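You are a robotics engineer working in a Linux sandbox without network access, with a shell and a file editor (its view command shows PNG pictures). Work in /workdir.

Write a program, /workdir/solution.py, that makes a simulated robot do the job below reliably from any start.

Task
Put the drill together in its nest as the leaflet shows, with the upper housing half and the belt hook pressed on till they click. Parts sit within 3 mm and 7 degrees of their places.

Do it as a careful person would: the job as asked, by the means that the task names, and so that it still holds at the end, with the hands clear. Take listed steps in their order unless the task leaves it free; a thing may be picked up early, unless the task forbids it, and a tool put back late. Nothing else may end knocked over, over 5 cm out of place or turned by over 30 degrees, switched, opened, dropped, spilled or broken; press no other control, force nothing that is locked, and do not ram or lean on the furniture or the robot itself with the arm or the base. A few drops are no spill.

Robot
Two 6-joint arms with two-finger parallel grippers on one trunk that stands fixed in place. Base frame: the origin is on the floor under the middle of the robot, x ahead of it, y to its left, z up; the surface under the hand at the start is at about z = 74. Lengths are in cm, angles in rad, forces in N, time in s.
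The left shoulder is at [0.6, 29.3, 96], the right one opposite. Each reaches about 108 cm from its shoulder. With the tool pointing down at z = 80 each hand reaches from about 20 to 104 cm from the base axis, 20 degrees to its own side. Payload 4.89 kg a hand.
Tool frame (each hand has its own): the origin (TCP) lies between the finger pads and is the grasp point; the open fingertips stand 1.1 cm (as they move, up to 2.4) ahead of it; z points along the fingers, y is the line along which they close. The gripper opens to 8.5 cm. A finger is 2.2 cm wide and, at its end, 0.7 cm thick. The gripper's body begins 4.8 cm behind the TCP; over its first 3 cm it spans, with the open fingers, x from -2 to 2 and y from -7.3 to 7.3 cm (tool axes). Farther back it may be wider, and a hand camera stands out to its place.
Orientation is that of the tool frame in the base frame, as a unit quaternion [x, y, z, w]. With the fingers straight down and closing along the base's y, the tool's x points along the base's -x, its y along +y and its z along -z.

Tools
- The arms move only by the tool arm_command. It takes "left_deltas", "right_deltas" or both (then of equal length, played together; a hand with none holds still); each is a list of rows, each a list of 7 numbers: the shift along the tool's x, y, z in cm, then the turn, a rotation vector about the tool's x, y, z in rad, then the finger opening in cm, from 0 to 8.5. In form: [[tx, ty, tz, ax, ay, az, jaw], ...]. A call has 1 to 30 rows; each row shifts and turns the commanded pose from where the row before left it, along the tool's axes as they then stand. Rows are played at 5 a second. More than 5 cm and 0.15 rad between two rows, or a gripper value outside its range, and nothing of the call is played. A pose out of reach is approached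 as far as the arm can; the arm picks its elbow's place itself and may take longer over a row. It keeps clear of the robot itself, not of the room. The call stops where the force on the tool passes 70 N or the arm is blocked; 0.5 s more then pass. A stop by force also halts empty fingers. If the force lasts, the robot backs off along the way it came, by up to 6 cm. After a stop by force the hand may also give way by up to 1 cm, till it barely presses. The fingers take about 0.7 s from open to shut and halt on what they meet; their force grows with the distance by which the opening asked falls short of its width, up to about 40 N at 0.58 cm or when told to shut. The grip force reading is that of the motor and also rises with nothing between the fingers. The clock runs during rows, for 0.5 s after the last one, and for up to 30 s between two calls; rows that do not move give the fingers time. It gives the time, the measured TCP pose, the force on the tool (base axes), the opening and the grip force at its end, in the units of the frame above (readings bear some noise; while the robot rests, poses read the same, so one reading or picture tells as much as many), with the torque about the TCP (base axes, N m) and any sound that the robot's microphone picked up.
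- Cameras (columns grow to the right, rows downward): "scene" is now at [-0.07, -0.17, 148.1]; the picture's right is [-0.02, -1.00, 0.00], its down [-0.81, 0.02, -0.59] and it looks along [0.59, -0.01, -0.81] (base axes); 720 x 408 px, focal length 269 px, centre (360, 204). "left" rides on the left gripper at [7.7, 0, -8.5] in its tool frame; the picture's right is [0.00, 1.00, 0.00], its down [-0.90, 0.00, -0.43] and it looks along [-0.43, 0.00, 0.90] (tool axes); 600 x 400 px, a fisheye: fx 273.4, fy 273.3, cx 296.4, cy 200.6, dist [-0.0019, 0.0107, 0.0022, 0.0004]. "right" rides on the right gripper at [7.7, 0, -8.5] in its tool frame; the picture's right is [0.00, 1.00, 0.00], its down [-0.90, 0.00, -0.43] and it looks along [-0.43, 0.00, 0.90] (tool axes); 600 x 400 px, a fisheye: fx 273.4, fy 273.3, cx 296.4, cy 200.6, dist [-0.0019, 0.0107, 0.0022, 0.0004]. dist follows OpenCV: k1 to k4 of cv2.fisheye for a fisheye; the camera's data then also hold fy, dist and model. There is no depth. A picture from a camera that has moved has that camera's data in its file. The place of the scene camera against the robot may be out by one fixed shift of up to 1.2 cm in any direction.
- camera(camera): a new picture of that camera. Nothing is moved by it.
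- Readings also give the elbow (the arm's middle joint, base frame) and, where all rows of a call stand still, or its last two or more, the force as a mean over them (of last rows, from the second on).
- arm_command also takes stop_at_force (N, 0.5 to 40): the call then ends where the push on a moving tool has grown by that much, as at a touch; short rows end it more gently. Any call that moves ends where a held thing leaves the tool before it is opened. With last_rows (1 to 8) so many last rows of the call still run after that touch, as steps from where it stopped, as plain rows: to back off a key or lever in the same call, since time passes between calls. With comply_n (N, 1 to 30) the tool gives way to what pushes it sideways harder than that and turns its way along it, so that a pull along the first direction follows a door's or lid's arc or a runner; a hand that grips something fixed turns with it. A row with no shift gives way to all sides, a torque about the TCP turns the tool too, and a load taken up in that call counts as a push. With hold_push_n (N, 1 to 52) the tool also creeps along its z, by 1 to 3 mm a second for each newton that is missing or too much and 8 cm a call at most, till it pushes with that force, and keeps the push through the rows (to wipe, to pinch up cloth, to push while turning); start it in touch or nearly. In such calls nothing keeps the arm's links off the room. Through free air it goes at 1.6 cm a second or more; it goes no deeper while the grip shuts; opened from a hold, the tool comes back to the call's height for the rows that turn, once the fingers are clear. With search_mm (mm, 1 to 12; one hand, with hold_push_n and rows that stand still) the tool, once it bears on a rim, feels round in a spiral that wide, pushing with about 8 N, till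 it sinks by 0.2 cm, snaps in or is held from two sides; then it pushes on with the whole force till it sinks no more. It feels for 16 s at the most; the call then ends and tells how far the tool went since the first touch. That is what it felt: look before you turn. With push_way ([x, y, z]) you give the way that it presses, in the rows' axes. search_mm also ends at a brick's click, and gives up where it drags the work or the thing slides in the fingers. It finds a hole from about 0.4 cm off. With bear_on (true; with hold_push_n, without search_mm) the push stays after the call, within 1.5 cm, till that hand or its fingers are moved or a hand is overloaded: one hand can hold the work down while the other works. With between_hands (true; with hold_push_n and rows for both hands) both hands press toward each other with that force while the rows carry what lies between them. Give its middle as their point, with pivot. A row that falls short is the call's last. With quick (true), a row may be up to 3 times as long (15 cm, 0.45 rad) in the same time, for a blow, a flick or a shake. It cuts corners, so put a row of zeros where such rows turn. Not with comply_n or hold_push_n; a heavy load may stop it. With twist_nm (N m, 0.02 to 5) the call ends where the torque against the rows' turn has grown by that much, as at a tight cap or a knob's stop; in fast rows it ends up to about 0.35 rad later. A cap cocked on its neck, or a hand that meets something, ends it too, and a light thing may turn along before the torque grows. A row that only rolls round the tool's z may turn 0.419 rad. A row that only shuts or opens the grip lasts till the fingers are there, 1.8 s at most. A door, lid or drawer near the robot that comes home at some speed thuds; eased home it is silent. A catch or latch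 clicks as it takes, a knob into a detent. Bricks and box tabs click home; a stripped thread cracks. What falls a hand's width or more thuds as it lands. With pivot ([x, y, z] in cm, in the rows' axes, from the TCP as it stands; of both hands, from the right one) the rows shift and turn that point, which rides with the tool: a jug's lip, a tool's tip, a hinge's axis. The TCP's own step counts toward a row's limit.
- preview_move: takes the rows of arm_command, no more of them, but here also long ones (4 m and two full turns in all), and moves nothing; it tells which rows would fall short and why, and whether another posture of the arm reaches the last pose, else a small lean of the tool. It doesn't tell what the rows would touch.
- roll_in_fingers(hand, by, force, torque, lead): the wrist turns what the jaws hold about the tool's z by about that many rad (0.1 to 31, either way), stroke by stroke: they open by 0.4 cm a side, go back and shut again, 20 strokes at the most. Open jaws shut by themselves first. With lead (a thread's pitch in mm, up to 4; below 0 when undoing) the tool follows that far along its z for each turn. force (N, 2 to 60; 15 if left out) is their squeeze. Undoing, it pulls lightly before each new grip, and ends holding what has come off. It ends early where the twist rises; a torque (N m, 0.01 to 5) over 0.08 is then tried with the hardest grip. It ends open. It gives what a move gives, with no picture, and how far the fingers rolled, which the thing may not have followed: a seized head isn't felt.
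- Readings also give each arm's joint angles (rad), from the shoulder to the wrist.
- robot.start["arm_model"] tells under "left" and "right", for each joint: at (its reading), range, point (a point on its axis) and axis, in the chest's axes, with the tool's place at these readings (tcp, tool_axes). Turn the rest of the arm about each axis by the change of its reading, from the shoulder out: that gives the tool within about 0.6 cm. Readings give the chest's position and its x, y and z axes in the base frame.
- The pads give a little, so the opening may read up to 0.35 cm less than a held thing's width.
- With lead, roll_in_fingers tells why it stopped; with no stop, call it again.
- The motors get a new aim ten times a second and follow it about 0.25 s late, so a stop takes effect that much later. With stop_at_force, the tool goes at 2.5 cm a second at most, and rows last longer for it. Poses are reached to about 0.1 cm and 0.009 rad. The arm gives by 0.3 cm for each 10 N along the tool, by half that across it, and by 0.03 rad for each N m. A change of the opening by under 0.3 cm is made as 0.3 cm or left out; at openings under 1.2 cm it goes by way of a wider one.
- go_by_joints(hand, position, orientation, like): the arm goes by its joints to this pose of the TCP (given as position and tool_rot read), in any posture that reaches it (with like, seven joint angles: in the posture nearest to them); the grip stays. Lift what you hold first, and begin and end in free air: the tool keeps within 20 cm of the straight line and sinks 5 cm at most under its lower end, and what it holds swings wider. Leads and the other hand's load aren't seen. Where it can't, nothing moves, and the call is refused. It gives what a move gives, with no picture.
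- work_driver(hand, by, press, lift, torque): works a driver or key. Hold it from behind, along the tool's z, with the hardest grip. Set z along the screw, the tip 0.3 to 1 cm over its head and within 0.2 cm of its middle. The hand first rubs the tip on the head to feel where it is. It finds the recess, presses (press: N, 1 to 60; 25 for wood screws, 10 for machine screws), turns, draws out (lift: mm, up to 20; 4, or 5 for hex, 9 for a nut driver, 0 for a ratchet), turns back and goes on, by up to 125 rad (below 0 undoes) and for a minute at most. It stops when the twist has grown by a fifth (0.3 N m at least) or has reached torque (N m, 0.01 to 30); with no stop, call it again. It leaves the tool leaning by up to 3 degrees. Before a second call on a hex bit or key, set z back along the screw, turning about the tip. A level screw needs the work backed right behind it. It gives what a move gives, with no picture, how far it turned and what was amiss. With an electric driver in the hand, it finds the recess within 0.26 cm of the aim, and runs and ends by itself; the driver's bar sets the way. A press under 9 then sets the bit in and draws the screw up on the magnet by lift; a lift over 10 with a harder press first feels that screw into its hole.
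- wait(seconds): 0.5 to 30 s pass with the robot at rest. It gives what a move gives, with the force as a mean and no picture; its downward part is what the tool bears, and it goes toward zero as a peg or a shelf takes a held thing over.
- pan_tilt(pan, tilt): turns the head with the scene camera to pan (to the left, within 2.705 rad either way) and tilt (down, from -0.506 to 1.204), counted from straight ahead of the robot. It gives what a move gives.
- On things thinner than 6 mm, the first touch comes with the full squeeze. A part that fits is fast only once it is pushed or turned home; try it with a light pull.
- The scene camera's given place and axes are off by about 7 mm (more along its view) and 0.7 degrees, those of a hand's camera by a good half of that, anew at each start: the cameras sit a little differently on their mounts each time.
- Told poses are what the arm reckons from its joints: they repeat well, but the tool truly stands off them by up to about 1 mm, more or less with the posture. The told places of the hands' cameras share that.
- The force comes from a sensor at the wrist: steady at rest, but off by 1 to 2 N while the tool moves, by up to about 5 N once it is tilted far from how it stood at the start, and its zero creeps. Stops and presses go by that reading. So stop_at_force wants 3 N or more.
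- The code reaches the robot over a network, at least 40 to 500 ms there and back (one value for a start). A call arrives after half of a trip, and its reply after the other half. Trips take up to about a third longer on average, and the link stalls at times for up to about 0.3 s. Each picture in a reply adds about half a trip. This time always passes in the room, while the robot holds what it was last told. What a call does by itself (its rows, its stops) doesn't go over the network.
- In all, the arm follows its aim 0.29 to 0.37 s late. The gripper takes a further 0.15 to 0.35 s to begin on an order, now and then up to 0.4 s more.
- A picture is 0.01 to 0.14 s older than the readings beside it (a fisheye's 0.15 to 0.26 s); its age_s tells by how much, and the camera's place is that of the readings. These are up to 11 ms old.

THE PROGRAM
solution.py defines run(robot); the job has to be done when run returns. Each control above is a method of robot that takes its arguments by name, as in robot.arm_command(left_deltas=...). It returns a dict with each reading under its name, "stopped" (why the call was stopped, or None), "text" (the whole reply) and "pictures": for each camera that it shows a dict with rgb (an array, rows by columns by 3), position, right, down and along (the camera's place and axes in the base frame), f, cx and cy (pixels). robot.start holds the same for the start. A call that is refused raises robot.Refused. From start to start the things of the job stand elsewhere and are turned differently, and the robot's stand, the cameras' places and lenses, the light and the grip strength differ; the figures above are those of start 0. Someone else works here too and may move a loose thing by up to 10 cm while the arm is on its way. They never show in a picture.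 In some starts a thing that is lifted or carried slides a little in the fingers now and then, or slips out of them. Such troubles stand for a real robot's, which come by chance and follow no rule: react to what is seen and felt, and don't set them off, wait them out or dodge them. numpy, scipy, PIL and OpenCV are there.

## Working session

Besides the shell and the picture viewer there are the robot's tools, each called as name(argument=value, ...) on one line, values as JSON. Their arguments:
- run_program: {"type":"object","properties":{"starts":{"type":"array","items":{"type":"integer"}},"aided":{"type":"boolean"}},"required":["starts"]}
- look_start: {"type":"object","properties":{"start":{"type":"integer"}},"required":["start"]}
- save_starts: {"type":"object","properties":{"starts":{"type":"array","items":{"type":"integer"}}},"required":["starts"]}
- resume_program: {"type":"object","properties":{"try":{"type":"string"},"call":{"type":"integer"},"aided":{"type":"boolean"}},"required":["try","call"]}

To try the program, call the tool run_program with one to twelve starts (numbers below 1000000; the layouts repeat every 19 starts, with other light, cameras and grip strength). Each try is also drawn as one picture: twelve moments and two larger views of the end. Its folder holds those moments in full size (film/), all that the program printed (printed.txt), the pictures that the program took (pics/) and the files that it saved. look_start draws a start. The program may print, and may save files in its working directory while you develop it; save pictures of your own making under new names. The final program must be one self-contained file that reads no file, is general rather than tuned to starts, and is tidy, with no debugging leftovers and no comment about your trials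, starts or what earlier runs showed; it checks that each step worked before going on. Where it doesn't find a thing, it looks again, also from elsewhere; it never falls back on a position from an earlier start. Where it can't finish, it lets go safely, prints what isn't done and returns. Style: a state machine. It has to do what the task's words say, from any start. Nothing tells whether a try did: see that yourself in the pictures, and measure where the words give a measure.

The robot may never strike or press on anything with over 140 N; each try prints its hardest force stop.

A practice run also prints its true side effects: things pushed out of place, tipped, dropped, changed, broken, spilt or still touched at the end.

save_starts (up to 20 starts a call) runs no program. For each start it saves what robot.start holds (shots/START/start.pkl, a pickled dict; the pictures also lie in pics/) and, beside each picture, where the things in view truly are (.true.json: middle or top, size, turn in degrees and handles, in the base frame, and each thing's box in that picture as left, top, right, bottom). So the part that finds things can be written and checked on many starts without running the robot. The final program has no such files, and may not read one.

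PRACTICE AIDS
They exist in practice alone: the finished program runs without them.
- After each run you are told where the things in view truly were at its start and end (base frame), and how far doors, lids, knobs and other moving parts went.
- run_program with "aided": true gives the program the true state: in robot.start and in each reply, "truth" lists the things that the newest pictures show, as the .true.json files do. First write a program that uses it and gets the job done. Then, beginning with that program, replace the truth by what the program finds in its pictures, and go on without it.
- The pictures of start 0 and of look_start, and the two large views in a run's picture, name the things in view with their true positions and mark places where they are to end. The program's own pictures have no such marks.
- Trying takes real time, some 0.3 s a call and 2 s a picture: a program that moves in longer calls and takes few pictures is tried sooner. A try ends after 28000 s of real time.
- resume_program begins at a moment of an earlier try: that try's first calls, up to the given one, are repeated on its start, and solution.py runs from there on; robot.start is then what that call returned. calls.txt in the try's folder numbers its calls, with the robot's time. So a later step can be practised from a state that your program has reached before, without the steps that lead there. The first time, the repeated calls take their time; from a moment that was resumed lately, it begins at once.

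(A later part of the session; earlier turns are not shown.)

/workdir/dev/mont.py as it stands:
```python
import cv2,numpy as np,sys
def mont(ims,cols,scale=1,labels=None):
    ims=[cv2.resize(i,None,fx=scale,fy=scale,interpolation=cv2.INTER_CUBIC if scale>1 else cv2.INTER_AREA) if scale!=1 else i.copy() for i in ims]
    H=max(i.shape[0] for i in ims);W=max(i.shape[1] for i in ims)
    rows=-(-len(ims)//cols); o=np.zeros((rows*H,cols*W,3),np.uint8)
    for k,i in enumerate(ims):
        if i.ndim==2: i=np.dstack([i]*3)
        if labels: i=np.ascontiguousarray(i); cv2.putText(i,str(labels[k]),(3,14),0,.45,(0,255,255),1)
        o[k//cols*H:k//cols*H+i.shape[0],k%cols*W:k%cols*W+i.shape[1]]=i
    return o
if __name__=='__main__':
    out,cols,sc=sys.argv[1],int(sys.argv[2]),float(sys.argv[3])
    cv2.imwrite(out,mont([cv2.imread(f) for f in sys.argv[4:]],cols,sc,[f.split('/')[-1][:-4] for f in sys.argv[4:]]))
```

```bash
cd /workdir; cat src/h_work.py
```

```text
# ----------------------------------------------------------------------------
# What the robot can do: look, take, put down and press.
# ----------------------------------------------------------------------------

# Where the hands look from, in the frame of the nest: x, y and the turn of the tool.
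SURVEY = {"right": [(14, 7, 60), (38, 7, 10), (36, -15, -20), (10, -15, 0)],
          "left": [(-10, -15, 0), (-34, -15, 20), (-36, 7, -10), (-10, 5, -60)]}


def pointing_down(place, height, yaw):
    return shift(place[0], place[1], height) @ turn("z", yaw) @ DOWN


class Worker:
    """The two arms, and the scene that they see and change."""

    def __init__(self, robot):
        readings = dict(robot.start)
        self.robot, self.scene = robot, Scene()
        self.arms = [Arm(robot, name, readings) for name in ("left", "right")]
        self.planner = Planner(self.scene, self.arms)
        self.first_views = [arm.view_of(robot.start["pictures"][arm.name]) for arm in self.arms]

    # Moving about

    def park(self, arm):
        place = pointing_down((35, 58 * arm.side), 103, 0)
        if apart(arm.pose, place)[0] > 2:
            arm.travel(place, self.scene.bodies())

    def use(self, arm):
        """Make room for one arm."""
        for other in self.arms:
            if other is not arm:
                self.park(other)

    def within_reach(self, arm, pose, obstacles):
        """The pose, drawn back towards the arm as far as it has to be."""
        back = -turn("z", arm.posture(pose).pan)[:3, 0]
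        for distance in (0, 3, 6, 9, 13, 18):
            nearer = shift(*back * distance) @ pose
            if arm.can_be_at(nearer, obstacles, 1.2):
                return nearer
        return None

    def look_from(self, arm, pose):
        self.use(arm)
        arm.travel(pose, self.scene.bodies())
        return arm.look()

    # Looking

    def look_over_bench(self, arm, height=20.0, yaw=0.0):
        """Pictures of this arm's side of the bench."""
        self.use(arm)
        poses = [pointing_down(carry(self.scene.fixture.pose, (x, y, 0)), TABLE + height, angle + yaw)
                 for x, y, angle in SURVEY[arm.name]]
        poses = [self.within_reach(arm, pose, self.scene.bodies()) for pose in poses]
        return [self.look_from(arm, pose) for pose in poses if pose is not None]

    def calibrate(self, arm, views):
        """Find how a camera sits from the fixtures and the fingers; gives the fixtures' pose."""
        fixture = Body(self.scene.fixture.shape, self.scene.fixture.pose)
        fixture.pose[2, 3] = TABLE
        fit(views, [fixture], [leeway(1.5, 0.02, 0.05, 1.5)], (12, 12, 10, 8, 6, 4, 3, 2, 2), mounts=[arm.mount])
        fingers = Body(pads_shape(views[-1].opening), SAME, held=True, name="fingers")
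        fit(views, [fixture, fingers], [leeway(0.5, 0.15, 0.1, 0.5), leeway(0.03, 0.02, 0.02, 0.02)],
            (5, 4, 3, 2, 2, 1.5, 1.5), mounts=[arm.mount])
        return fixture.pose

    def viewpoints(self, arm, part, pose):
        """Two poses of the tool from which a part shows well, and from different sides."""
        body, obstacles = Body(part.shape, pose), self.scene.bodies(part)
        top = carry(pose, part.shape.corners)[:, 2].max()
        height = max(CRUISE + 1.3, top + (5 if part.small else 9))
        points = carry(pose, part.shape.skin[part.shape.skin_seen(carry(inverse(pose), body.middle + 30 * UP))[0][::3]])
        options = []
        for yaw in range(-180, 180, 30):
            tool = self.within_reach(arm, pointing_down(body.middle, height, yaw), obstacles + [body])
            if tool is not None:
                eye = (tool @ inverse(TOOL_IN_CAMERA))[:3, 3]
                shown = np.ones(len(points), bool)
                for other in obstacles:
                    back = inverse(other.pose)
                    shown &= ~other.shape.hides(carry(back, points), carry(back, eye))
                options.append((shown.mean() + 2 * arm.ease(tool) - 0.03 * np.linalg.norm(eye - body.middle),
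                                unit(eye - body.middle), tool))
        if len(options) < 2:
            return None
        pair = max(itertools.combinations(options, 2),
                   key=lambda p: p[0][0] + p[1][0] + 1.5 * min(np.linalg.norm(p[0][1] - p[1][1]), 0.75))
        return sorted((option[2] for option in pair), key=lambda tool: apart(tool, arm.pose)[1])

    def look_round(self, place):
        """Two pictures of the surroundings of a place."""
        arm = self.nearest_arm(place)
        self.use(arm)
        if arm.jaw < OPEN:
            arm.set_jaw(OPEN)
        pan = arm.posture(pointing_down(place, TABLE + 16, 0)).pan
        poses = [self.within_reach(arm, pointing_down(place, TABLE + 16, pan + yaw), self.scene.bodies())
                 for yaw in (-60, 60)]
        return [self.look_from(arm, pose) for pose in poses if pose is not None]

    def look_closely(self, arm, part):
        """Two close pictures of a part."""
        self.use(arm)
        if arm.jaw < OPEN:
            arm.set_jaw(OPEN)
        tools = self.viewpoints(arm, part, part.pose)
        if tools is None:
            raise Setback(f"the {arm.name} hand cannot get a look at the {part.name}")
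        return [self.look_from(arm, tool) for tool in tools]

    def measure(self, part, views):
        """Take a part's pose from close views of it; tells whether they show it."""
        scene = self.scene
        match = scene.match_at(part, part.middle, 0.8, scene.backdrops(part, views))
        note("measure", part, match.pose, quality=match.quality, share=match.share, views=views)
        if match.quality < (0.5 if part.small else 0.42) or match.share < 0.35:
            return False
        part.lies_at(match.pose)
        return True

    def nearest_arm(self, place):
        return max(self.arms, key=lambda arm: arm.side * place[1])

    # Taking

    def still_there(self, plan):
        """Go above a part and look at it once more."""
        arm, part = plan.arm, plan.part
        before = part.pose @ plan.grip.pose @ shift(z=-APPROACH)
        view = self.look_from(arm, shift(z=arm.lift_needed(before, CRUISE)) @ before)
        self.scene.review([view], part)
        seen = Body(part.shape, part.pose)
        fit([view], [seen], [leeway(0.3, 0.01, 0.1, 4)], (6, 4, 3, 2, 1.5), self.scene.bodies(part))
        distance, angle = apart(seen.pose, part.pose)
        match = self.scene.match_of(part, seen.pose, [view])
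        note("relook", part, seen.pose, distance=distance, angle=angle, quality=match.quality, share=match.share)
        if match.share < 0.25:
            return True
        if match.quality < 0.3 or distance > 0.35 or angle > 6:
            return False
        part.lies_at(seen.pose)
        return True

    def grasp(self, plan):
        """Go down to a part, close the fingers on it and lift it."""
        arm, part, grip = plan.arm, plan.part, plan.grip
        tool = part.pose @ grip.pose
        before = tool @ shift(z=-APPROACH)
        arm.set_jaw(plan.opening)
        if arm.move(before, stride=1.0, stop_at_force=10):
            raise Setback(f"the hand met something above the {part.name}")
        arm.settle(before)
        arm.move(tool @ inverse(before) @ arm.pose, stride=0.45, stop_at_force=6)
        if apart(arm.pose, tool)[0] > 0.3:
            raise Setback(f"the fingers did not get down to the {part.name}")
        held = inverse(arm.pose) @ part.pose
        arm.set_jaw(grip.width - 0.9)
        note("grasp", part, part.pose, miss=(inverse(tool) @ arm.pose)[:3, 3], width=arm.width, want=grip.width, force=arm.reading("grasp_force"))
        if not self.holds(plan):
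            raise Setback(f"the fingers did not close on the {part.name}")
        arm.load = Body(part.shape, between_pads(held, grip), held=True)
        part.lost(part.middle)
        if (arm.move(shift(z=3) @ arm.pose, stride=0.8, rest=0)
                or arm.move(shift(z=arm.lift_needed(arm.pose, CRUISE)) @ arm.pose, stride=2.0)):
            raise Setback(f"the {part.name} did not come up")

    @staticmethod
    def holds(plan):
        return -0.5 < plan.arm.width - plan.grip.width < 0.25 and plan.arm.reading("grasp_force") > 8

    def measure_load(self, plan, view):
        """See how the part sits in the fingers: it may have slid down or swung between them."""
        arm, part, scene = plan.arm, plan.part, self.scene
        if not self.holds(plan):
            raise Setback(f"the {part.name} has slipped out")
        expected, down = arm.load.pose, -view.tool[2, :3] * (1, 0, 1)
        pinch = shift(*carry(inverse(plan.grip.pose), plan.grip.pinch))
        depth = 2 * (finger_reach(plan.grip.width) - pinch[2, 3])
        slips = np.array(list(itertools.product(np.arange(-0.4, depth + 0.2, 0.05), range(-60, 61, 2))))
        guesses = np.array([shift(*slide * down) @ pinch @ turn("y", swing) @ inverse(pinch) @ expected
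                            for slide, swing in slips])
        evidence = Evidence(Backdrop(view, []), part.shape,
                            carry(view.tool @ expected, part.shape.middle), part.shape.radius + 2)
        _, _, edges, length, _ = evidence.roughly(view.tool @ guesses, 0.05)
        merits = edges / (length + 1) - 0.03 * np.hypot(slips[:, 0] / 0.3, slips[:, 1] / 5) ** 0.7
        best = np.argmax(merits - 0.2 * part.small * (slips[:, 1] != 0))
        if part.small:
            freedom = np.r_[0.005 + 0.1 * abs(down), np.radians([0.2, 1.5 if slips[best, 1] else 0.1, 0.2])]
        else:
            freedom = np.r_[0.03 + 0.1 * abs(down), np.radians([0.5, 1.5, 0.5])]
        arm.load.pose = guesses[best]
        fit([view], [arm.load], [freedom], (3, 2, 1.5))
        _, _, edges, length, _ = evidence.exactly(view.tool @ arm.load.pose)
        note("in hand", part, view.tool @ expected, slip=slips[best], moved=(arm.load.pose - expected)[:3, 3], turned=np.degrees(step_between(expected, arm.load.pose)[4]), quality=edges / (length + 1), views=[view])
        if edges / (length + 1) < 0.15:
            arm.load.pose = expected
            raise Setback(f"the {part.name} sits in the fingers in a way that cannot be made out")

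    # Putting

    def lower_onto(self, plan, height):
        """Bring the load to a height over its target, then down till it touches.
        Gives how far short of the target it stays."""
        arm = plan.arm
        entry = shift(z=height) @ plan.tool_at_target()
        if arm.move(entry, stride=0.6, stop_at_force=8):
            return plan.height_left()
        arm.settle(entry)
        note("entry", plan.part, arm.pose @ arm.load.pose, miss=step_between(entry, arm.pose)[:3], save=True)
        stopped = arm.move(shift(z=-height - 0.35) @ arm.pose, stride=0.2, stop_at_force=6)
        note("touch", plan.part, arm.pose @ arm.load.pose, left=plan.height_left(), stopped=bool(stopped), force=arm.force)
        return plan.height_left()

    def let_go(self, plan):
        arm = plan.arm
        plan.part.lies_at(arm.pose @ arm.load.pose)
        arm.load = None
        arm.set_jaw(plan.grip.width + LET_GO)
        self.withdraw(arm)
        arm.set_jaw(OPEN)

    @staticmethod
    def withdraw(arm):
        """Back out along the fingers, then rise."""
        back = arm.pose @ shift(z=-APPROACH)
        arm.move(back, stride=0.7, rest=0)
        arm.move(shift(z=max(3.0, arm.lift_needed(back, CRUISE))) @ back, stride=2.0)

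    def aim(self, plan):
        """Carry the load over its place, and measure both from there. A housing half
        hides its place, so that is first seen with the hand turned aside."""
        arm, part, scene = plan.arm, plan.part, self.scene
        base = scene.fixture if part is scene.lower else scene.upper if part is scene.hook else scene.lower
        hover = shift(z=part.travel + 2) @ plan.tool_at_target()
        asides = [shift(*hover[:3, 3] + 3 * UP) @ turn("z", yaw) @ pose_of(rotation=hover[:3, :3])
                  for yaw in (55, -55) if part is scene.upper]
        asides = [pose for pose in asides if arm.can_be_at(pose, scene.bodies(), 1.2)
                  and abs(arm.posture(pose).roll - arm.posture(hover).roll) < 90]
        views = [self.look_from(arm, pose) for pose in sorted(asides, key=lambda p: apart(p, arm.pose)[1])[:1] + [hover]]
        self.measure_load(plan, views[-1])
        seen = Body(base.shape, base.pose)
        fit(views, [seen], [leeway(0.2, 0.001, 0.01, 0.5)], (5, 4, 3, 2, 1.5), scene.bodies(base) + [arm.load])
        note("base", base, seen.pose, moved=step_between(base.pose, seen.pose)[:3], views=views)
        plan.target = seen.pose @ inverse(base.pose) @ plan.aim
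        return views

    def make_sure_of_room(self, plan, views):
        """Check that nothing has come to lie where the load and the hand have to go."""
        scene, arm = self.scene, plan.arm
        scene.review(views)
        for part in scene.parts:
            if not part.found and part is not plan.part:
                for match in scene.search(part, views)[:1]:
                    if match.quality > 0.55 and match.share > 0.5:
                        part.lies_at(match.pose)
        if (any(gap(Body(plan.part.shape, plan.target), other, 0.3) < 0.3 for other in scene.loose())
                or not self.planner.can_put(arm, plan.tool_at_target(), plan.grip, scene.bodies(), -0.15)):
            raise Setback(f"there is no room to put the {plan.part.name} down")

    def feel_in(self, plan):
        """Feel round for the pocket with the load."""
        plan.arm.push(8, rows=2, search_mm=4)
        note("search", plan.part, plan.arm.pose @ plan.arm.load.pose, off=step_between(plan.target, plan.arm.pose @ plan.arm.load.pose)[:3], text=True)

    # Pressing

    @staticmethod
    def push_home(arm):
        """Push harder and harder till there is a click."""
        for force in (14, 25, 35):
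            if not arm.clicked:
                arm.push(force, rows=10)
        return arm.clicked

    def push_with_fingertips(self, arm, part):
        """Press on a part from above with the fingers shut; tells whether it clicked."""
        spot = carry(part.pose, part.press_spot)
        self.use(arm)
        arm.set_jaw(0)
        tools = [pointing_down(spot, spot[2] + finger_reach(0) + 1, heading(part.pose[:3, 0]) + yaw)
                 for yaw in (90, -90)]
        tool = max(tools, key=arm.ease)
        arm.travel(shift(z=2) @ tool, self.scene.bodies())
        arm.clicked = False
        arm.move(tool)
        arm.settle(tool)
        touched = arm.move(shift(z=-2) @ arm.pose, stride=0.2, stop_at_force=6)
        clicked = bool(touched) and self.push_home(arm)
        self.withdraw(arm)
        return clicked

    # Checking

    def sits_right(self, part, views):
        """Measure a part at its place; tells whether it sits as it should."""
        scene = self.scene
        if part is not scene.lower and gap(scene.upper, scene.lower, 1) >= 1:
            fit(views, [scene.lower], [leeway(0.1, 0.001, 0.01, 0.4)], (3, 2, 1.5), scene.bodies(scene.lower))
        goal = min((scene.goal_of(part) @ twin for twin in part.twins), key=lambda pose: apart(pose, part.pose)[1])
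        near = Body(part.shape, goal)
        fit(views, [near], [leeway(0.15, 0.1, 2, 2)], (4, 3, 2, 2, 1.5), scene.bodies(part))
        match = scene.match_of(part, near.pose, views)
        first = match.quality
        if match.quality < 0.6:
            guesses = np.array([shift(x, y, z) @ goal for x in (-0.3, 0, 0.3) for y in (-0.3, 0, 0.3)
                                for z in (0, 0.4, 0.8)])
            backdrops = scene.backdrops(part, views)
            others = [locate(part.shape, guesses, backdrops, scene.bodies(part), leeway(0.5, 0.5, 8, 8))]
            others += [scene.match_at(part, near.middle, 0.5, backdrops)] if part.small else []
            other = max(others, key=lambda other: other.quality)
            match = other if other.quality > match.quality + 0.1 else match
        part.lies_at(match.pose)
        distance, angle = part.off_from(part.pose, goal)
        note("seat", part, part.pose, off=(inverse(scene.goal_of(part)) @ part.pose)[:3, 3], angle=angle, q=first, q2=match.quality, views=views)
        if match.quality < 0.3:
            part.lost(part.middle)
            return False
        return distance < 0.25 + part.proud and angle < 6


def between_pads(held, grip):
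    """A part's pose in the tool once the pads have centred it and turned it square."""
    pinched = pose_of(grip.pinch, grip.pose[:3, :3])
    miss = held @ pinched
    square = spin(np.cross(miss[:3, 1], (0, 1, 0))) @ miss[:3, :3]
    return pose_of(miss[:3, 3] * (1, 0, 1), square) @ inverse(pinched)
```

```bash
cd /workdir; cat src/i_job.py; cat dev/spy.py dev/xp.py dev/build.py dev/res.sh dev/tr.sh
```

```text
# ----------------------------------------------------------------------------
# The job, as a state machine.
# ----------------------------------------------------------------------------

State = enum.Enum("State", "FIND_BENCH SURVEY CHOOSE SEARCH INSPECT TAKE SET_ASIDE PUT_IN "
                           "PRESS PRESS_AGAIN CHECK LOOK_INSIDE RECOVER FINISH DONE")

SEARCH_ORDER = (0, 8, 1, 4, 6, 2, 7, 9, 3, 5)   # The plainest parts first.
MOST_TRIES = 10
MOST_SETBACKS = 25


class Job(Worker):
    """Each state is a method of the same name that gives the next state."""

    def __init__(self, robot):
        super().__init__(robot)
        self.part = self.plan = None
        self.final = False
        self.setbacks = 0

    def run(self, state=State.FIND_BENCH):
        while state is not State.DONE:
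            try:
                state = getattr(self, state.name.lower())()
            except (Setback, self.robot.Refused) as setback:
                print(f"{state.name}: {setback}")
                self.setbacks += 1
                if state is State.FINISH:
                    break
                state = State.RECOVER if self.setbacks < MOST_SETBACKS else State.FINISH
        self.report()

    def find_bench(self):
        """Find the nest and the leaflet, with more pictures if the first ones do not do."""
        scene, views = self.scene, self.first_views
        for y in (20, 35, 12):
            fixture = scene.find_fixture(views)
            if fixture.quality > 0.35:
                scene.fixture.lies_at(fixture.pose)
                leaflet = scene.find_leaflet(views)
                if leaflet.quality > 0.5 and leaflet.share > 0.04:
                    scene.leaflet.lies_at(leaflet.pose)
                    return State.SURVEY
            outward = [pointing_down((58, y * arm.side), 110, 0) @ turn("y", -20) for arm in self.arms]
            views = views[-2:] + [self.look_from(arm, pose) for arm, pose in zip(self.arms, outward)]
        print("The nest and the leaflet are not to be seen.")
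        return State.FINISH

    def survey(self):
        """Look over the bench, calibrate both cameras on the way, and find the parts."""
        scene, views, poses = self.scene, [], []
        for arm, first in zip(self.arms, self.first_views):
            own = [first] + self.look_over_bench(arm)
            poses.append(self.calibrate(arm, own))
            views += own
        scene.fixture.pose = between(*poses, 2)[0]
        scene.fixture.pose[2, 3] = TABLE
        for arm, pose in zip(self.arms, poses):
            arm.mount.bias += scene.fixture.position - pose[:3, 3]
        scene.leaflet.lies_at(scene.find_leaflet(views).pose)
        for part in (scene.parts[i] for i in SEARCH_ORDER):
            matches = scene.search(part, views)
            if matches:
                note("survey", part, matches[0].pose, quality=matches[0].quality, merits=np.array([m.merit for m in matches[:2]]))
            if matches and matches[0].quality > 0.4:
                part.lies_at(matches[0].pose)
            elif matches:
                part.lost(carry(matches[0].pose, part.shape.middle))
        return State.CHOOSE

    def choose(self):
        """Pick the part to deal with next: a missing one, one in the way, or the next step's."""
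        scene = self.scene
        step = next((p for p in scene.parts if not p.seated), None)
        if step is None:
            return State.FINISH
        missing = [scene.parts[i] for i in SEARCH_ORDER if not scene.parts[i].found]
        in_the_way = [p for p in scene.loose() if (p is not step or p is scene.upper)
                      and gap(p, self.planner.room_for_drill(), 1.0) < 1.0]
        self.part = (missing + in_the_way + [step])[0]
        self.final = not missing and not in_the_way
        self.part.tries += 1
        note("choose", self.part, None, save=True)
        if self.part.tries > MOST_TRIES:
            return State.FINISH
        if missing:
            return State.SEARCH
        return State.LOOK_INSIDE if self.final and step is scene.upper else State.INSPECT

    def search(self):
        """Look for a part round where it was last seen, then all over the bench."""
        part = self.part
        rounds = [lambda: self.look_round(part.last_seen)] if part.last_seen is not None else []
        rounds += [lambda yaw=yaw: [view for arm in self.arms for view in self.look_over_bench(arm, 23, yaw)]
                   for yaw in (35, -35)]
        for look in rounds:
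            views = look()
            self.scene.review(views)
            for match in self.scene.search(part, views)[:3]:
                part.lies_at(match.pose)
                if self.measure(part, self.look_closely(self.nearest_arm(part.middle), part)):
                    return State.CHOOSE
                part.found = False
        print(f"The {part.name} is nowhere to be seen.")
        return State.FINISH

    def inspect(self):
        """Measure the part and its neighbours from close by, and plan the move."""
        part, scene = self.part, self.scene
        plan = self.planner.for_part(part, self.final, scene.bodies(part))
        views = self.look_closely(plan.arm if plan else self.nearest_arm(part.middle), part)
        scene.review(views, part)
        if not self.measure(part, views):
            part.lost(part.middle)
            return State.CHOOSE
        for other in scene.loose(part):
            if other.small and gap(part, other, 4) < 4:
                self.measure(other, views)
        if not all(p.found for p in scene.parts):
            return State.CHOOSE
        self.plan = self.planner.for_part(part, self.final, scene.bodies(part))
        if self.plan:
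            return State.TAKE
        self.part, self.final = self.planner.blocker(part, self.final), False
        if self.part is None or self.part.tries > MOST_TRIES:
            raise Setback(f"there is no way to take the {part.name}")
        self.part.tries += 1
        return State.INSPECT

    def take(self):
        plan = self.plan
        if not self.still_there(plan):
            plan.part.lost(plan.part.middle)
        if not all(p.found for p in self.scene.parts):
            return State.CHOOSE
        self.grasp(plan)
        if not plan.part.small:
            self.measure_load(plan, plan.arm.look())
        return State.PUT_IN if plan.final else State.SET_ASIDE

    def set_aside(self):
        """Lay the load on its free spot."""
        plan = self.plan
        view = self.look_from(plan.arm, shift(z=4) @ plan.tool_at_target())
        self.measure_load(plan, view)
        self.make_sure_of_room(plan, [view])
        if self.lower_onto(plan, 0.6) > 0.6:
            raise Setback(f"something is under the {plan.part.name}")
        self.let_go(plan)
        return State.CHOOSE

    def put_in(self):
        """Lower the load into its place, feeling for it if it catches on a rim."""
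        plan, part = self.plan, self.plan.part
        plan.arm.clicked = False
        for _ in range(2):
            self.make_sure_of_room(plan, self.aim(plan))
            if self.lower_onto(plan, part.travel + 0.3) > part.proud + 0.27:
                self.feel_in(plan)
            if plan.height_left() < part.proud + 0.27:
                if part.proud:
                    return State.PRESS
                self.let_go(plan)
                return State.CHECK
            plan.arm.move(shift(z=part.travel + 1) @ plan.arm.pose, stride=0.8)
        raise Setback(f"the {part.name} does not go in")

    def press(self):
        """Press the load home, feeling round for its seat if a straight push brings no click."""
        plan = self.plan
        note("prepress", plan.part, None, save=True)
        if not self.push_home(plan.arm):
            plan.arm.move(shift(z=1.2) @ plan.arm.pose, stride=0.4)
            plan.arm.push(30, rows=2, search_mm=3)
            note("search", plan.part, plan.arm.pose @ plan.arm.load.pose, off=step_between(plan.target, plan.arm.pose @ plan.arm.load.pose)[:3], text=True)
        plan.part.clicked = plan.arm.clicked
        note("pressed", plan.part, None, left=plan.height_left(), clicked=plan.arm.clicked)
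        self.let_go(plan)
        return State.CHECK

    def press_again(self):
        """Press with the fingertips on a part that sits right but has not clicked."""
        self.part.clicked = self.push_with_fingertips(self.plan.arm, self.part)
        return State.CHECK if self.part.clicked else State.CHOOSE

    def check(self):
        """See whether the part sits in its place, and is fast if it has to be."""
        part, scene = self.part, self.scene
        views = self.look_closely(self.plan.arm, part)
        sits = self.sits_right(part, views)
        part.seated = part.clicked if part.proud else sits
        if part.clicked and not sits:
            part.lies_at(scene.goal_of(part))
        if part is scene.lower and sits:
            part.pose = levelled(part.pose, scene.goal_of(part)[2, 3])
        scene.review(views)
        print(f"{part.name}: {'in place' if part.seated else 'not in place yet'}")
        return State.PRESS_AGAIN if sits and not part.seated else State.CHOOSE

    def look_inside(self):
        """Make sure that the inner parts still sit right before the housing is closed."""
        scene, arm = self.scene, self.plan.arm
        views = self.look_closely(arm, scene.lower)
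        for part in scene.inner:
            part.seated = self.sits_right(part, views) or self.sits_right(part, self.look_closely(arm, part))
        return State.INSPECT if all(part.seated for part in scene.inner) else State.CHOOSE

    def recover(self):
        """Get the hands clear, and lay down what is still held."""
        if not self.scene.leaflet.found:
            return State.FIND_BENCH
        if self.plan is None:
            return State.CHOOSE if any(p.found for p in self.scene.parts) else State.SURVEY
        plan, arm = self.plan, self.plan.arm
        if arm.load and self.holds(plan):
            arm.move(shift(z=arm.lift_needed(arm.pose, CRUISE + 1.5)) @ arm.pose, stride=1.0)
            plan.target, plan.final = self.planner.spot_for_load(plan), False
            if plan.target is None:
                raise Setback(f"there is no spot for the {plan.part.name}")
            arm.travel(shift(z=4) @ plan.tool_at_target(), self.scene.bodies())
            self.lower_onto(plan, 2.0)
            self.let_go(plan)
            return State.CHOOSE
        if arm.load:
            plan.part.lost(arm.pose[:3, 3])
            arm.load = None
        if arm.lift_needed(arm.pose, CRUISE + 2) > 0:
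            arm.set_jaw(max(plan.opening, arm.width))
            self.withdraw(arm)
        return State.CHOOSE

    def finish(self):
        """Let go of anything held, at the height of what is under it, and get the hands clear."""
        for arm in self.arms:
            if arm.load:
                arm.move(shift(z=TABLE - arm.bodies_at(arm.pose)[1].lowest()) @ arm.pose, stride=0.4, stop_at_force=5)
                self.let_go(self.plan)
            self.park(arm)
        return State.DONE

    def report(self):
        left = [part.name for part in self.scene.parts if not part.seated]
        print(f"Not done: {', '.join(left)}." if left else "The drill is put together.")


def run(robot):
    Job(robot).run()
import pickle, os, re, time, sys
CPU=[0]; PROF={}
np.set_printoptions(precision=2,suppress=True,linewidth=170)
class Spy:
    def __init__(s,r,n=0): s.r=r; s.start=r.start; s.Refused=r.Refused; s.T={}; s.n=n; s.last=r.start; s.keys=set(r.start)
    def __getattr__(s,k):
        def f(**a):
            s.n+=1; dt=time.process_time()-CPU[0]; fr=sys._getframe(1); names=[]
            while fr: names.append(fr.f_code.co_name); fr=fr.f_back
            key=names[names.index('run')-1] if 'run' in names[1:] else '?'; PROF[key]=PROF.get(key,0)+np.array([dt,0,1,k=='camera']); t0=time.time()
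            rep=getattr(s.r,k)(**a); CPU[0]=time.process_time(); PROF[key][1]+=time.time()-t0
            if k!='camera': s.last=rep
            for t in rep.get('truth') or []: s.T[t['name']]=t
            new={q:rep[q] for q in rep if q not in s.keys and q not in('truth','stopped','text','taken') and 'joints allow' not in q and not q.startswith('stopped in') and not q.startswith(('left_','right_'))}
            if new: out('   NEW',s.n,str(new)[:300])
            if rep.get('stopped') and 'as much as was asked' not in rep['stopped']: out('   STOP',s.n,rep['stopped'][:200])
            return rep
        return f
TRACE=open('trace.txt','w'); LOG=[]; J=[None]
def out(*a): print(*a,file=TRACE,flush=True)
_print=print
def print(*a,**k):
    _print(*a,**k)
    if 'file' not in k: _print('##',*a,file=TRACE,flush=True)
def state(w):
    p=w.plan; P=w.scene.parts
    return dict(m=[(a.mount.pose,a.mount.bias,a.offset,a.jaw,a.load and a.load.pose) for a in w.arms],b=[(b.pose,b.found,b.seated,b.last_seen) for b in [w.scene.fixture,w.scene.leaflet]+P],
      plan=p and (w.arms.index(p.arm),P.index(p.part),p.grip.pose,p.grip.width,p.opening,p.target,p.final,p.grip.pinch,p.aim),part=w.part and P.index(w.part),final=w.final,n=w.robot.n,r={k:v for k,v in w.arms[0].readings.items() if k.startswith(('left_','right_'))})
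def restore(w,d):
    P=w.scene.parts
    if d['plan']:
        a,p,g,wd,o,t,f,pi,ai=d['plan']; w.plan=Plan(w.arms[a],P[p],Grip(g,wd,pi,0,f),o,t,f); w.plan.aim=ai
    for a,(p,b,o,j,l) in zip(w.arms,d['m']):
        a.mount.pose,a.mount.bias,a.offset,a.jaw=p,b,o,j
        if l is not None: a.load=Body(w.plan.part.shape,l,True)
    for b,(p,f,s,l) in zip([w.scene.fixture,w.scene.leaflet]+P,d['b']): b.pose,b.found,b.seated,b.last_seen=p,f,s,l
    for b in P[8:]: b.clicked=b.seated
    w.part=None if d['part'] is None else P[d['part']]; w.final=d['final']
def note(tag,part,pose,save=False,views=None,text=False,**k):
    w=J[0]; s=f"{w.robot.n:3} {tag} {(part.name or '').replace('housing ','').split()[-2:][0][:7]}"
    for a,b in k.items(): s+=f' {a}='+(f'{b:.2f}' if isinstance(b,(float,np.floating)) or getattr(b,'ndim',1)==0 else str(b))
    t=w.robot.T.get(part.name)
    if t and pose is not None and tag not in('entry','touch','search','grasp'): s+=f" | e-t{carry(pose,part.shape.middle)-t['centre']} t{t['tilt']}"
    if text: s+=' | '+' '.join(l for l in w.robot.last['text'].split('\n') if not re.match(r'(left_|right_|time|chest|head|truth)',l))[:400]
    out(s)
    if save: pickle.dump(state(w),open(f'state_{w.robot.n}.pkl','wb'))
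    if views:
        LOG.append(dict(tag=tag,n=w.robot.n,name=part.name,pose=pose,state=state(w),truth=dict(w.robot.T),views=[dict(rgb=v.rgb,reading=v.reading,hand=[a.mount for a in w.arms].index(v.mount),opening=v.opening,focal=v.focal,centre=v.centre,distortion=v.distortion) for v in views]))
        pickle.dump(LOG[-1],open('views.pkl','ab'))
def start(robot,resume=None):
    d=resume and pickle.load(open(resume,'rb'))
    if d:
        st=dict(robot.start); st['pictures']={h:robot.camera(camera=h)['pictures'][h] for h in('left','right')}
    spy=Spy(robot,d['n']+2 if d else 0)
    if d: spy.start=st
    w=J[0]=Job(spy)
    if d: restore(w,d)
    return w
_report=Job.report
def report(w):
    _report(w); out('PROF',' '.join(f'{k}={v.round().astype(int).tolist()}' for k,v in PROF.items()))
Job.report=report
def run(robot): start(robot).run()
MOST_SETBACKS=5; MOST_TRIES=6
import sys,glob
src=''.join(open(f).read().rstrip('\n')+'\n\n\n' for f in sorted(glob.glob('/workdir/src/*.py')))
for extra in sys.argv[1:]: src+=open(extra).read()+'\n\n'
open('/workdir/solution.py','w').write(src.rstrip('\n')+'\n')
compile(src,'solution.py','exec')
#!/bin/bash
# usage: res.sh RUN N [STATE] [extra python lines]
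cat > /workdir/dev/x2.py <<EOT
def run(robot):
    w=start(robot,'/workdir/runs/$1/state_$2.pkl')
    $4
    w.run(State.${3:-CHOOSE})
EOT
cd /workdir && python dev/build.py dev/spy.py dev/xp.py dev/x2.py
#!/bin/bash
cut -c1-${2:-170} /workdir/runs/$1*/trace.txt | grep -v "^ *[0-9]* \(measure\|relook\|choose\|entry\|survey\|grasp\|base\)" | grep -v "STOP.*it sank" | grep -v "in hand.*slip=\[-\?0\.\(05\)\? *0\. *\]" | grep -v "^## .*: in place"
```

```bash
cd /workdir; cat dev/lib.py dev/t16.py dev/tplan.py; dev/tr.sh 023_start36 190; dev/tr.sh 023_start21 190
```

```text
import sys,pickle,glob,json,os
sys.path.insert(0,'/workdir/dev')
for _f in sorted(glob.glob('/workdir/src/*.py')): exec(compile(open(_f).read(),_f,'exec'))
def note(*a,**k): pass
from mont import mont
np.set_printoptions(precision=3,suppress=True,linewidth=160)
def load(f,ba=True):
    L=pickle.load(open(f'/workdir/runs/{f}/log.pkl','rb')); M={'left':Mount(),'right':Mount()}
    V=[]
    for l in L:
        v=View(l['pic'],M[l['hand']],l['w']); v.tag=l['tag']; v.truth={t['name']:t for t in l['truth'] or []}; v.l=l; V.append(v)
    if os.path.exists(f'/workdir/runs/{f}/cal.pkl'):
        C=pickle.load(open(f'/workdir/runs/{f}/cal.pkl','rb'))
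        for h in M: M[h].pose=C[h][0]
        for v in V: v.F=C[v.l['hand']][1]
    elif os.path.exists(f'/workdir/runs/{f}/mount.pkl'): V[0].mount.pose=pickle.load(open(f'/workdir/runs/{f}/mount.pkl','rb'))
    elif ba and os.path.exists(f'/workdir/runs/{f}/ba.pkl'):
        x=pickle.load(open(f'/workdir/runs/{f}/ba.pkl','rb'))[0]
        if np.linalg.norm(x[:3])<1: V[0].mount.pose=pose_of(x[:3],spin(x[3:]))
    return V
def gam(i,g=.7): return (255*(i/255.)**g).astype(np.uint8)
def overlay(view,bodies,sc=3,crop=None,others=(),g=.7,size=None,mask=None,dots=True):
    im=gam(view.rgb,g)[...,::-1]
    if crop is not None:
        c,r=crop; c=np.asarray(c); px=view.pixels(c); rp=int(r*273/np.linalg.norm(c-view.eye))+1; x0,y0=int(px[0])-rp,int(px[1])-rp
        if size: sc=size/(2*rp)
        im=cv2.warpAffine(im,np.array([[sc,0,-x0*sc+(sc-1)/2],[0,sc,-y0*sc+(sc-1)/2]]),(int(round(2*rp*sc)),)*2,flags=cv2.INTER_CUBIC)
    else: x0=y0=0; im=cv2.resize(im,None,fx=sc,fy=sc,interpolation=cv2.INTER_CUBIC)
    im=np.ascontiguousarray(im)
    for k,b in enumerate(bodies):
        s=edges_in_view(view,b,list(others)+list(bodies))
        for p in (view.pixels(carry(b.pose_in(view),b.shape.points[s]))-[x0,y0])*sc+(sc-1)/2:
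            cv2.circle(im,(int(p[0]*16),int(p[1]*16)),12 if sc>2 else 6,[(255,0,255),(0,255,0),(255,255,0),(0,0,255)][k%4],-1,shift=4)
    return im
def fitparams(make,th,groups,reaches=(4,3,2,1.5,1.5),mounts=(),sig=.3,fixed=(),lens=False,verbose=True,mask=None):
    """make(th)->Shape ; groups: list of (views, body, leeway, others). Optimises shape parameters, poses, mounts."""
    th=dict(th); names=[k for k in th if k not in fixed]; th0=dict(th); nb=len(groups); pri=[g[1].pose.copy() for g in groups]
    spread=np.concatenate([g[2] for g in groups]+[leeway(.6,.6,.7,.7)]*len(mounts)+[np.full(len(names),sig)]+([np.array([3,3,3,.02])] if lens else []))
    K=1/np.maximum(spread,1e-5)**2; k0=6*(nb+len(mounts)); tot=np.zeros(4)
    for reach in reaches:
        sh=make(th); dS=[(make({**th,n:th[n]+1e-3}).segments-sh.segments)/1e-3 for n in names]
        dP=np.array([d[sh.index,0]*(1-sh.share[:,None])+d[sh.index,1]*sh.share[:,None] for d in dS]).reshape(len(names),len(sh.index),3)
        R=[];Mi=[];W=[]
        for i,(views,b,_,others) in enumerate(groups):
            b.shape=sh
            for v in views:
                s=edges_in_view(v,b,others)
                if len(s)<4: continue
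                pose=b.pose_in(v); pts,px,n,sl=edge_geometry(v,pose,sh,s); off,sure=edge_offsets(v,px,n,reach)
                row=np.zeros((len(s),len(spread))); fr=v.tool[:3,:3] if b.held else np.eye(3)
                row[:,6*i:6*i+6]=np.c_[sl@fr,np.cross(pts-pose[:3,3],sl)@fr]
                if v.mount in mounts:
                    k=6*(nb+list(mounts).index(v.mount)); fr=v.told[:3,:3]; row[:,k:k+6]=-np.c_[sl@fr,np.cross(pts-v.eye,sl)@fr]
                row[:,k0:k0+len(names)]=np.einsum('pnk,nk->np',dP[:,s],sl@pose[:3,:3])
                if lens:
                    d=px-v.centre; row[:,-4:]=np.c_[n,(d*n).sum(1)/273,(d*n).sum(1)*(d**2).sum(1)/273**2]
                R.append(row);Mi.append(off);W.append(sure*.5)
        R=np.vstack(R);Mi=np.concatenate(Mi);W=np.concatenate(W)
        drift=np.concatenate([step_between(p,g[1].pose) for p,g in zip(pri,groups)]+[step_between(np.eye(4),m.pose) for m in mounts]+[np.array([th[n]-th0[n] for n in names])]+([tot] if lens else []))
        st=np.zeros(len(spread))
        for sc in (.7*reach,.4*reach,.3*reach):
            w=W/(1+((Mi-R@st)/sc)**2)**2; H=(R.T*w)@R+np.diag(K); st=np.linalg.solve(H,R.T@(w*Mi)-K*drift)
        for t,c in zip([g[1] for g in groups]+list(mounts),st[:k0].reshape(-1,6)): t.pose=nudged(t.pose,c)
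        for n,d in zip(names,st[k0:]): th[n]+=d
        if lens:
            tot+=st[-4:]
            for v in {id(v):v for g in groups for v in g[0]}.values(): v.centre=v.centre+st[-4:-2]; v.focal=v.focal+st[-2]; v.distortion=v.distortion+[st[-1],0,0,0]
    sh=make(th)
    for g in groups: g[1].shape=sh
    if verbose:
        sd=np.sqrt(np.diag(np.linalg.inv(H)))[k0:]
        print('res',np.median(abs(Mi[W>.3])).round(2),'n',len(Mi),'lens',tot if lens else '')
        print(', '.join(f"{n}={th[n]:.2f}"+('?' if e>.03 else '') for n,e in zip(names,sd)))
        for g in groups: print(' pose',g[1].pose[:3,3],Rotation.from_matrix(g[1].pose[:3,:3]).as_euler('xyz',degrees=True))
        for m in mounts: print(' mount',m.pose[:3,3],np.degrees(step_between(np.eye(4),m.pose)[3:]))
    return th
RUNS=[r.split('/')[-1] for r in sorted(glob.glob('/workdir/runs/01[012]_start*'),key=lambda r:int(r.split('start')[1]))]
def err(p,pose,t):
    c=carry(pose,p.shape.middle); d=c-t['centre']
    best=None
    for tw in p.twins:
        R=(pose@tw)[:3,:3]; tilt=np.degrees(np.arccos(np.clip(R[2,2],-1,1))); yaw=(heading(R[:,0])-t['yaw']+180)%360-180
        if 'drive' in p.name: tilt=t['tilt']
        if abs(R[2,0])>.9: yaw=0
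        e=abs(tilt-t['tilt'])+abs(yaw)
        if best is None or e<best[0]: best=(e,tilt-t['tilt'],yaw)
    return d,best[1],best[2]
class FakeRobot:
    class Refused(Exception): pass
    def __init__(s): s.start=pickle.load(open('/workdir/shots/0/start.pkl','rb'))
def restored(run,n):
    d=pickle.load(open(f'/workdir/runs/{run}/state_{n}.pkl','rb')) if isinstance(n,int) else n
    w=Job(FakeRobot()); P=w.scene.parts
    if d['plan']:
        a,p,g,wd,o,t,f=d['plan'][:7]; w.plan=Plan(w.arms[a],P[p],Grip(g,wd,d['plan'][7] if len(d['plan'])>7 else carry(g,(0,0,finger_reach(wd)-.4)),0,f),o,t,f)
    for a,(p,b,o,j,l) in zip(w.arms,d['m']):
        a.mount.pose,a.mount.bias,a.offset,a.jaw=p,b,o,j
        if l is not None: a.load=Body(w.plan.part.shape,l,True)
    for b,(p,f,s,l) in zip([w.scene.fixture,w.scene.leaflet]+P,d['b']): b.pose,b.found,b.seated,b.last_seen=p,f,s,l
    w.part=None if d['part'] is None else P[d['part']]; w.final=d['final']
    if 'r' in d: w.arms[0].readings.update(d['r'])
    return w
def put_arm(arm,pose,width=None):
    arm.offset=np.zeros(6); p=shift(*-arm.mount.bias)@pose
    arm.readings[arm.name+'_position']=p[:3,3]; arm.readings[arm.name+'_tool_rot']=Rotation.from_matrix(p[:3,:3]).as_quat()
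    if width is not None: arm.readings[arm.name+'_grip_width']=width
def logs(run):
    f=open(f'/workdir/runs/{run}/views.pkl','rb'); L=[]
    while True:
        try: L.append(pickle.load(f))
        except EOFError: return L
def revive(run,l):
    w=restored(run,l['state']); V=[]
    for d in l['views']:
        v=View.__new__(View); v.rgb=d['rgb']; v.reading=d['reading']; v.mount=w.arms[d['hand']].mount; v.opening=d['opening']; v.focal=d['focal']; v.centre=d['centre']; v.distortion=d['distortion']; v.cache={}; v.loads=[]; V.append(v)
    return w,V
def pics(run,M=None):
    M=M or {'left':Mount(),'right':Mount()}; V=[]
    for f in sorted(glob.glob(f'/workdir/runs/{run}*/pics/*.json')):
        h=f[:-5].split('_')[-1]
        if h not in M: continue
        d=json.load(open(f)); d['rgb']=cv2.imread(f[:-5]+'.png')[...,::-1].copy(); V.append(View(d,M[h],8.5))
    return V
def shots(run,w,lo,hi,opening=8.5):
    """views of the camera calls lo<n<=hi"""
    C=[int(l.split()[0]) for l in open(f'/workdir/runs/{run}/calls.txt') if 'camera' in l]
    F=[f for f in sorted(glob.glob(f'/workdir/runs/{run}/pics/*.json'),key=lambda f:int(f.split('/')[-1].split('_')[0])) if not f.split('/')[-1].startswith('000')]
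    C=C[len(C)-len(F):]; V=[]
    for n,f in zip(C,F):
        if lo<n<=hi:
            d=json.load(open(f)); d['rgb']=cv2.imread(f[:-5]+'.png')[...,::-1].copy(); V.append(View(d,w.arms[int('right' in f)].mount,opening))
    return V
def sheet(ims,n=4):
    ims=list(ims)+[ims[0]*0]*(-len(ims)%n)
    cv2.imwrite('/workdir/v/a.png',np.vstack([np.hstack(ims[i:i+n]) for i in range(0,len(ims),n)]))
from lib import *
S=Scene(); O={**pickle.load(open('v/close0.pkl','rb')),**pickle.load(open('v/close1.pkl','rb'))}
R={f'{h}_grip_width':8.5 for h in('left','right')}; A=[Arm(None,h,R) for h in('left','right')]; P=Planner(S,A)
r=RUNS[17]
V=load(r); T=V[-1].truth; S.fixture.found=S.leaflet.found=True; S.fixture.pose=V[0].F.copy(); S.fixture.pose[2,3]=74
t=T['leaflet']; S.leaflet.pose=shift(*t['centre'][:2],74)@turn('z',t['yaw'])
for p in S.parts: p.lies_at(O[r,p.name][0]); p.seated=False
p=S.parts[6]; print(p.pose,T[p.name]); ob=S.bodies(p)
for it in range(2):
  for rest in rests_towards_upright(p,p.pose):
    print('rest',rest[2,:3]); spots=next(P.free_spots(p,rest,ob))
    for tw in p.twins:
        C=P.candidates(p,p.pose,spots[0]@tw,False); print(len(C))
        for w,g in C[:12]:
            a,b=p.pose@g.pose,spots[0]@tw@g.pose
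            print('  ',round(w,2),g.width,np.degrees(np.arccos(-a[2,2])).round(),np.degrees(np.arccos(-b[2,2])).round(),hand_at(a,g.width).lowest().round(2),hand_at(b,g.width+.7).lowest().round(2),[P.opening_for(arm,p.pose,g,ob,.15) for arm in A])
  p.lies_at(P.aside(p,ob).target)
from lib import *
import time
S=Scene(); O={**pickle.load(open('v/close0.pkl','rb')),**pickle.load(open('v/close1.pkl','rb'))}
R={f'{h}_grip_width':8.5 for h in('left','right')}; A=[Arm(None,h,R) for h in('left','right')]; P=Planner(S,A)
def show(pl):
    a,b=pl.part.pose@pl.grip.pose,pl.target@pl.grip.pose; l=lambda t:round(np.degrees(np.arccos(-t[2,2].clip(-1,1))))
    return f"{pl.arm.name[0]}{'>' if pl.final else '~'}w{pl.grip.width:.1f}+{pl.opening-pl.grip.width:.1f},{l(a)}/{l(b)},{pl.grip.worth:.1f}"
for r in [RUNS[int(i)] for i in sys.argv[1].split(',')]:
    t0=time.time(); V=load(r); T=V[-1].truth; S.fixture.found=S.leaflet.found=True; S.fixture.pose=V[0].F.copy(); S.fixture.pose[2,3]=74
    t=T['leaflet']; S.leaflet.pose=shift(*t['centre'][:2],74)@turn('z',t['yaw'])
    for p in S.parts: p.lies_at(O[r,p.name][0]); p.seated=False
    s=r.split('start')[1]+': '
    for p in S.parts[1:]:
        if gap(p,P.room_for_drill(),1.0)<1.0:
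            pl=P.aside(p,S.bodies(p)); s+=f"[{p.name.split()[-1]} {show(pl) if pl else 'FAIL'}] "
            if pl: p.lies_at(pl.target)
    for p in S.parts:
        s+=p.name.split()[-1][:4]+' '
        for k in range(3):
            pl=P.direct(p,p.pose,S.bodies(p)) or P.aside(p,S.bodies(p))
            if not pl: s+='FAIL '; break
            s+=show(pl)+' '; p.lies_at(pl.target)
            if pl.final: break
        p.pose=S.goal_of(p); p.seated=True
    print(s,round(time.time()-t0),flush=True)
 41 touch lower left=-0.04 stopped=True force=[ 0.  -0.3  1. ]
 49 seat lower off=[-0.04 -0.01  0.03] angle=0.26 q=0.80 q2=0.80 | e-t[-0.02  0.09 -0.02] t0
 70 touch drive left=-0.26 stopped=False force=[-0.3  0.  -4.2]
 78 seat drive off=[-0.11 -0.06  0.08] angle=0.45 q=0.56 q2=0.56 | e-t[0.11 0.2  0.03] t7
 97 touch speed left=0.12 stopped=True force=[ 0.3 -0.2  1.1]
105 seat speed off=[-0.08 -0.07  0.12] angle=1.46 q=0.66 q2=0.66 | e-t[0.09 0.03 0.13] t0
128 touch motor left=0.01 stopped=True force=[0.4 0.6 0.2]
136 seat motor off=[-0.   -0.03  0.06] angle=0.74 q=0.71 q2=0.71 | e-t[0.12 0.06 0.03] t0
153 touch termina left=0.61 stopped=True force=[0.  1.5 0.6]
   NEW 154 {'the right tool went since the first touch': [-0.05, -0.94, -0.01]}
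154 search termina off=[-0.1  -0.81  0.62] | right joints allow a turn about the tool's z of: [4.189, -1.92] the right tool went since the first touch: [-0.05, -0.94, -0.01]
163 touch termina left=0.64 stopped=True force=[0.4 1.5 0.6]
   NEW 164 {'the right tool went since the first touch': [-0.34, -0.97, 0.0]}
164 search termina off=[-0.31 -0.91  0.65] | right joints allow a turn about the tool's z of: [4.189, -1.92] the right tool went since the first touch: [-0.34, -0.97, 0.0]
## PUT_IN: the terminal block does not go in
170 touch termina left=0.69 stopped=True force=[0.7 1.8 0.4]
192 touch termina left=0.31 stopped=True force=[0.5 1.1 0.9]
   NEW 193 {'the right tool went since the first touch': [-0.03, -0.07, -0.13]}
193 search termina off=[-0.11 -0.04  0.18] | right joints allow a turn about the tool's z of: [4.014, -1.92] the right tool went since the first touch: [-0.03, -0.07, -0.13]
201 seat termina off=[-0.03 -0.11  0.04] angle=1.44 q=0.73 q2=0.73 | e-t[-0.01  0.14  0.03] t180
219 in hand lamp slip=[-0.1  0. ] moved=[-0.   0.  -0.1] turned=-0.00 quality=0.51 | e-t[ 0.04  0.02 -0.07] t1
222 touch lamp left=0.14 stopped=True force=[-0.5  0.6  1. ]
230 seat lamp off=[-0.05 -0.08  0.06] angle=1.01 q=0.54 q2=0.54 | e-t[0.05 0.06 0.05] t0
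   STOP 245 stopped in row 26 (right hand): the held thing left the tool; the commanded pose is now the measured one
## SET_ASIDE: the right arm did not arrive: stopped in row 26 (right hand): the held thing left the tool; the commanded pose is now the measured one
277 touch gear left=0.22 stopped=True force=[-1.   1.1 -0.1]
298 in hand gear slip=[0.45 0.  ] moved=[-0.32 -0.    0.32] turned=0.00 quality=0.71 | e-t[-0.01  0.01 -0.03] t177
303 touch gear left=-0.37 stopped=False force=[0.4 1.5 3.1]
326 touch gear left=0.23 stopped=True force=[-1.6  0.6 -0.1]
347 in hand gear slip=[0.1 0. ] moved=[-0.06  0.    0.08] turned=0.00 quality=0.65 | e-t[-0.05  0.02 -0.1 ] t177
349 touch gear left=-0.12 stopped=True force=[0.3 1.2 3.9]
## Not done: gear selector, reversing bar, upper housing half, belt hook.
PROF survey=[8, 51, 18, 8] inspect=[66, 168, 55, 24] take=[19, 238, 121, 14] put_in=[3, 249, 76, 8] check=[1, 61, 24, 12] recover=[0, 22, 12, 0] set_aside=[1, 78, 38, 4] search=[2, 20, 9, 4]
 33 in hand drive slip=[ -0.4 -20. ] moved=[-0.21  0.02  1.29] turned=-17.59 quality=0.58 | e-t[-0.35 -0.03  1.22] t20
 35 in hand drive slip=[-0. -2.] moved=[-0.04  0.01  0.13] turned=-1.66 quality=0.57 | e-t[ 0.07 -0.17  0.01] t4
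 39 touch drive left=0.06 stopped=True force=[ 0.7  0.2 -6.4]
 62 touch lower left=0.01 stopped=False force=[-1.3  1.   4.2]
 70 seat lower off=[-0.01 -0.04  0.06] angle=0.27 q=0.75 q2=0.75 | e-t[-0.06  0.    0.01] t0
 85 in hand drive slip=[0.1 0. ] moved=[-0.03 -0.    0.04] turned=-0.17 quality=0.51 | e-t[ 0.05 -0.18  0.04] t3
 87 in hand drive slip=[0.1 0. ] moved=[-0.02 -0.    0.03] turned=-0.24 quality=0.49 | e-t[0.11 0.21 0.06] t2
 90 touch drive left=-0.29 stopped=False force=[-1.   0.4 -6.2]
 98 seat drive off=[-0.01  0.03  0.07] angle=0.52 q=0.57 q2=0.57 | e-t[0.04 0.19 0.02] t2
115 in hand speed slip=[-0.1  0. ] moved=[-0.    0.   -0.09] turned=0.00 quality=0.65 | e-t[0.05 0.01 0.01] t0
118 touch speed left=0.11 stopped=True force=[-0.4 -0.2  1.2]
126 seat speed off=[0.03 0.02 0.05] angle=1.57 q=0.70 q2=0.70 | e-t[0.01 0.03 0.06] t0
145 touch motor left=0.08 stopped=True force=[ 1.3 -0.3  1.5]
153 seat motor off=[-0.02  0.05  0.01] angle=0.21 q=0.63 q2=0.63 | e-t[ 0.04 -0.02 -0.02] t0
169 in hand termina slip=[0.3 0. ] moved=[-0.2   0.    0.22] turned=0.00 quality=0.55 | e-t[0.12 0.05 0.13] t180
172 touch termina left=-0.19 stopped=False force=[0.2 0.9 1.7]
198 touch termina left=-0.11 stopped=True force=[0.6 0.6 1.2]
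206 seat termina off=[-0.04  0.   -0.05] angle=1.26 q=0.75 q2=0.75 | e-t[ 0.07  0.04 -0.05] t180
225 touch lamp left=0.11 stopped=True force=[ 2.1  1.1 -0.1]
249 touch lamp left=0.48 stopped=True force=[ 1.4 -0.1  1.3]
   NEW 250 {'the right tool went since the first touch': [0.21, -0.01, -0.51]}
250 search lamp off=[ 0.17 -0.02 -0.04] | right joints allow a turn about the tool's z of: [4.014, -2.094] the right tool went since the first touch: [0.21, -0.01, -0.51] stopped in row 2 (r
258 seat lamp off=[-0.03  0.05 -0.05] angle=0.74 q=0.57 q2=0.57 | e-t[ 0.04 -0.04 -0.05] t0
278 touch gear left=-0.07 stopped=True force=[0.7 0.9 0.9]
286 seat gear off=[-0.04 -0.07 -0.02] angle=0.43 q=0.29 q2=0.29 | e-t[ 0.08 -0.03 -0.02] t0
## gear selector: not in place yet
## Not done: gear selector, reversing bar, upper housing half, belt hook.
PROF survey=[8, 45, 18, 8] inspect=[107, 172, 52, 24] take=[19, 187, 106, 13] set_aside=[1, 61, 29, 3] put_in=[2, 135, 62, 7] check=[1, 64, 28, 14] search=[34, 336, 146, 66] finish=[0, 3, 1,
```

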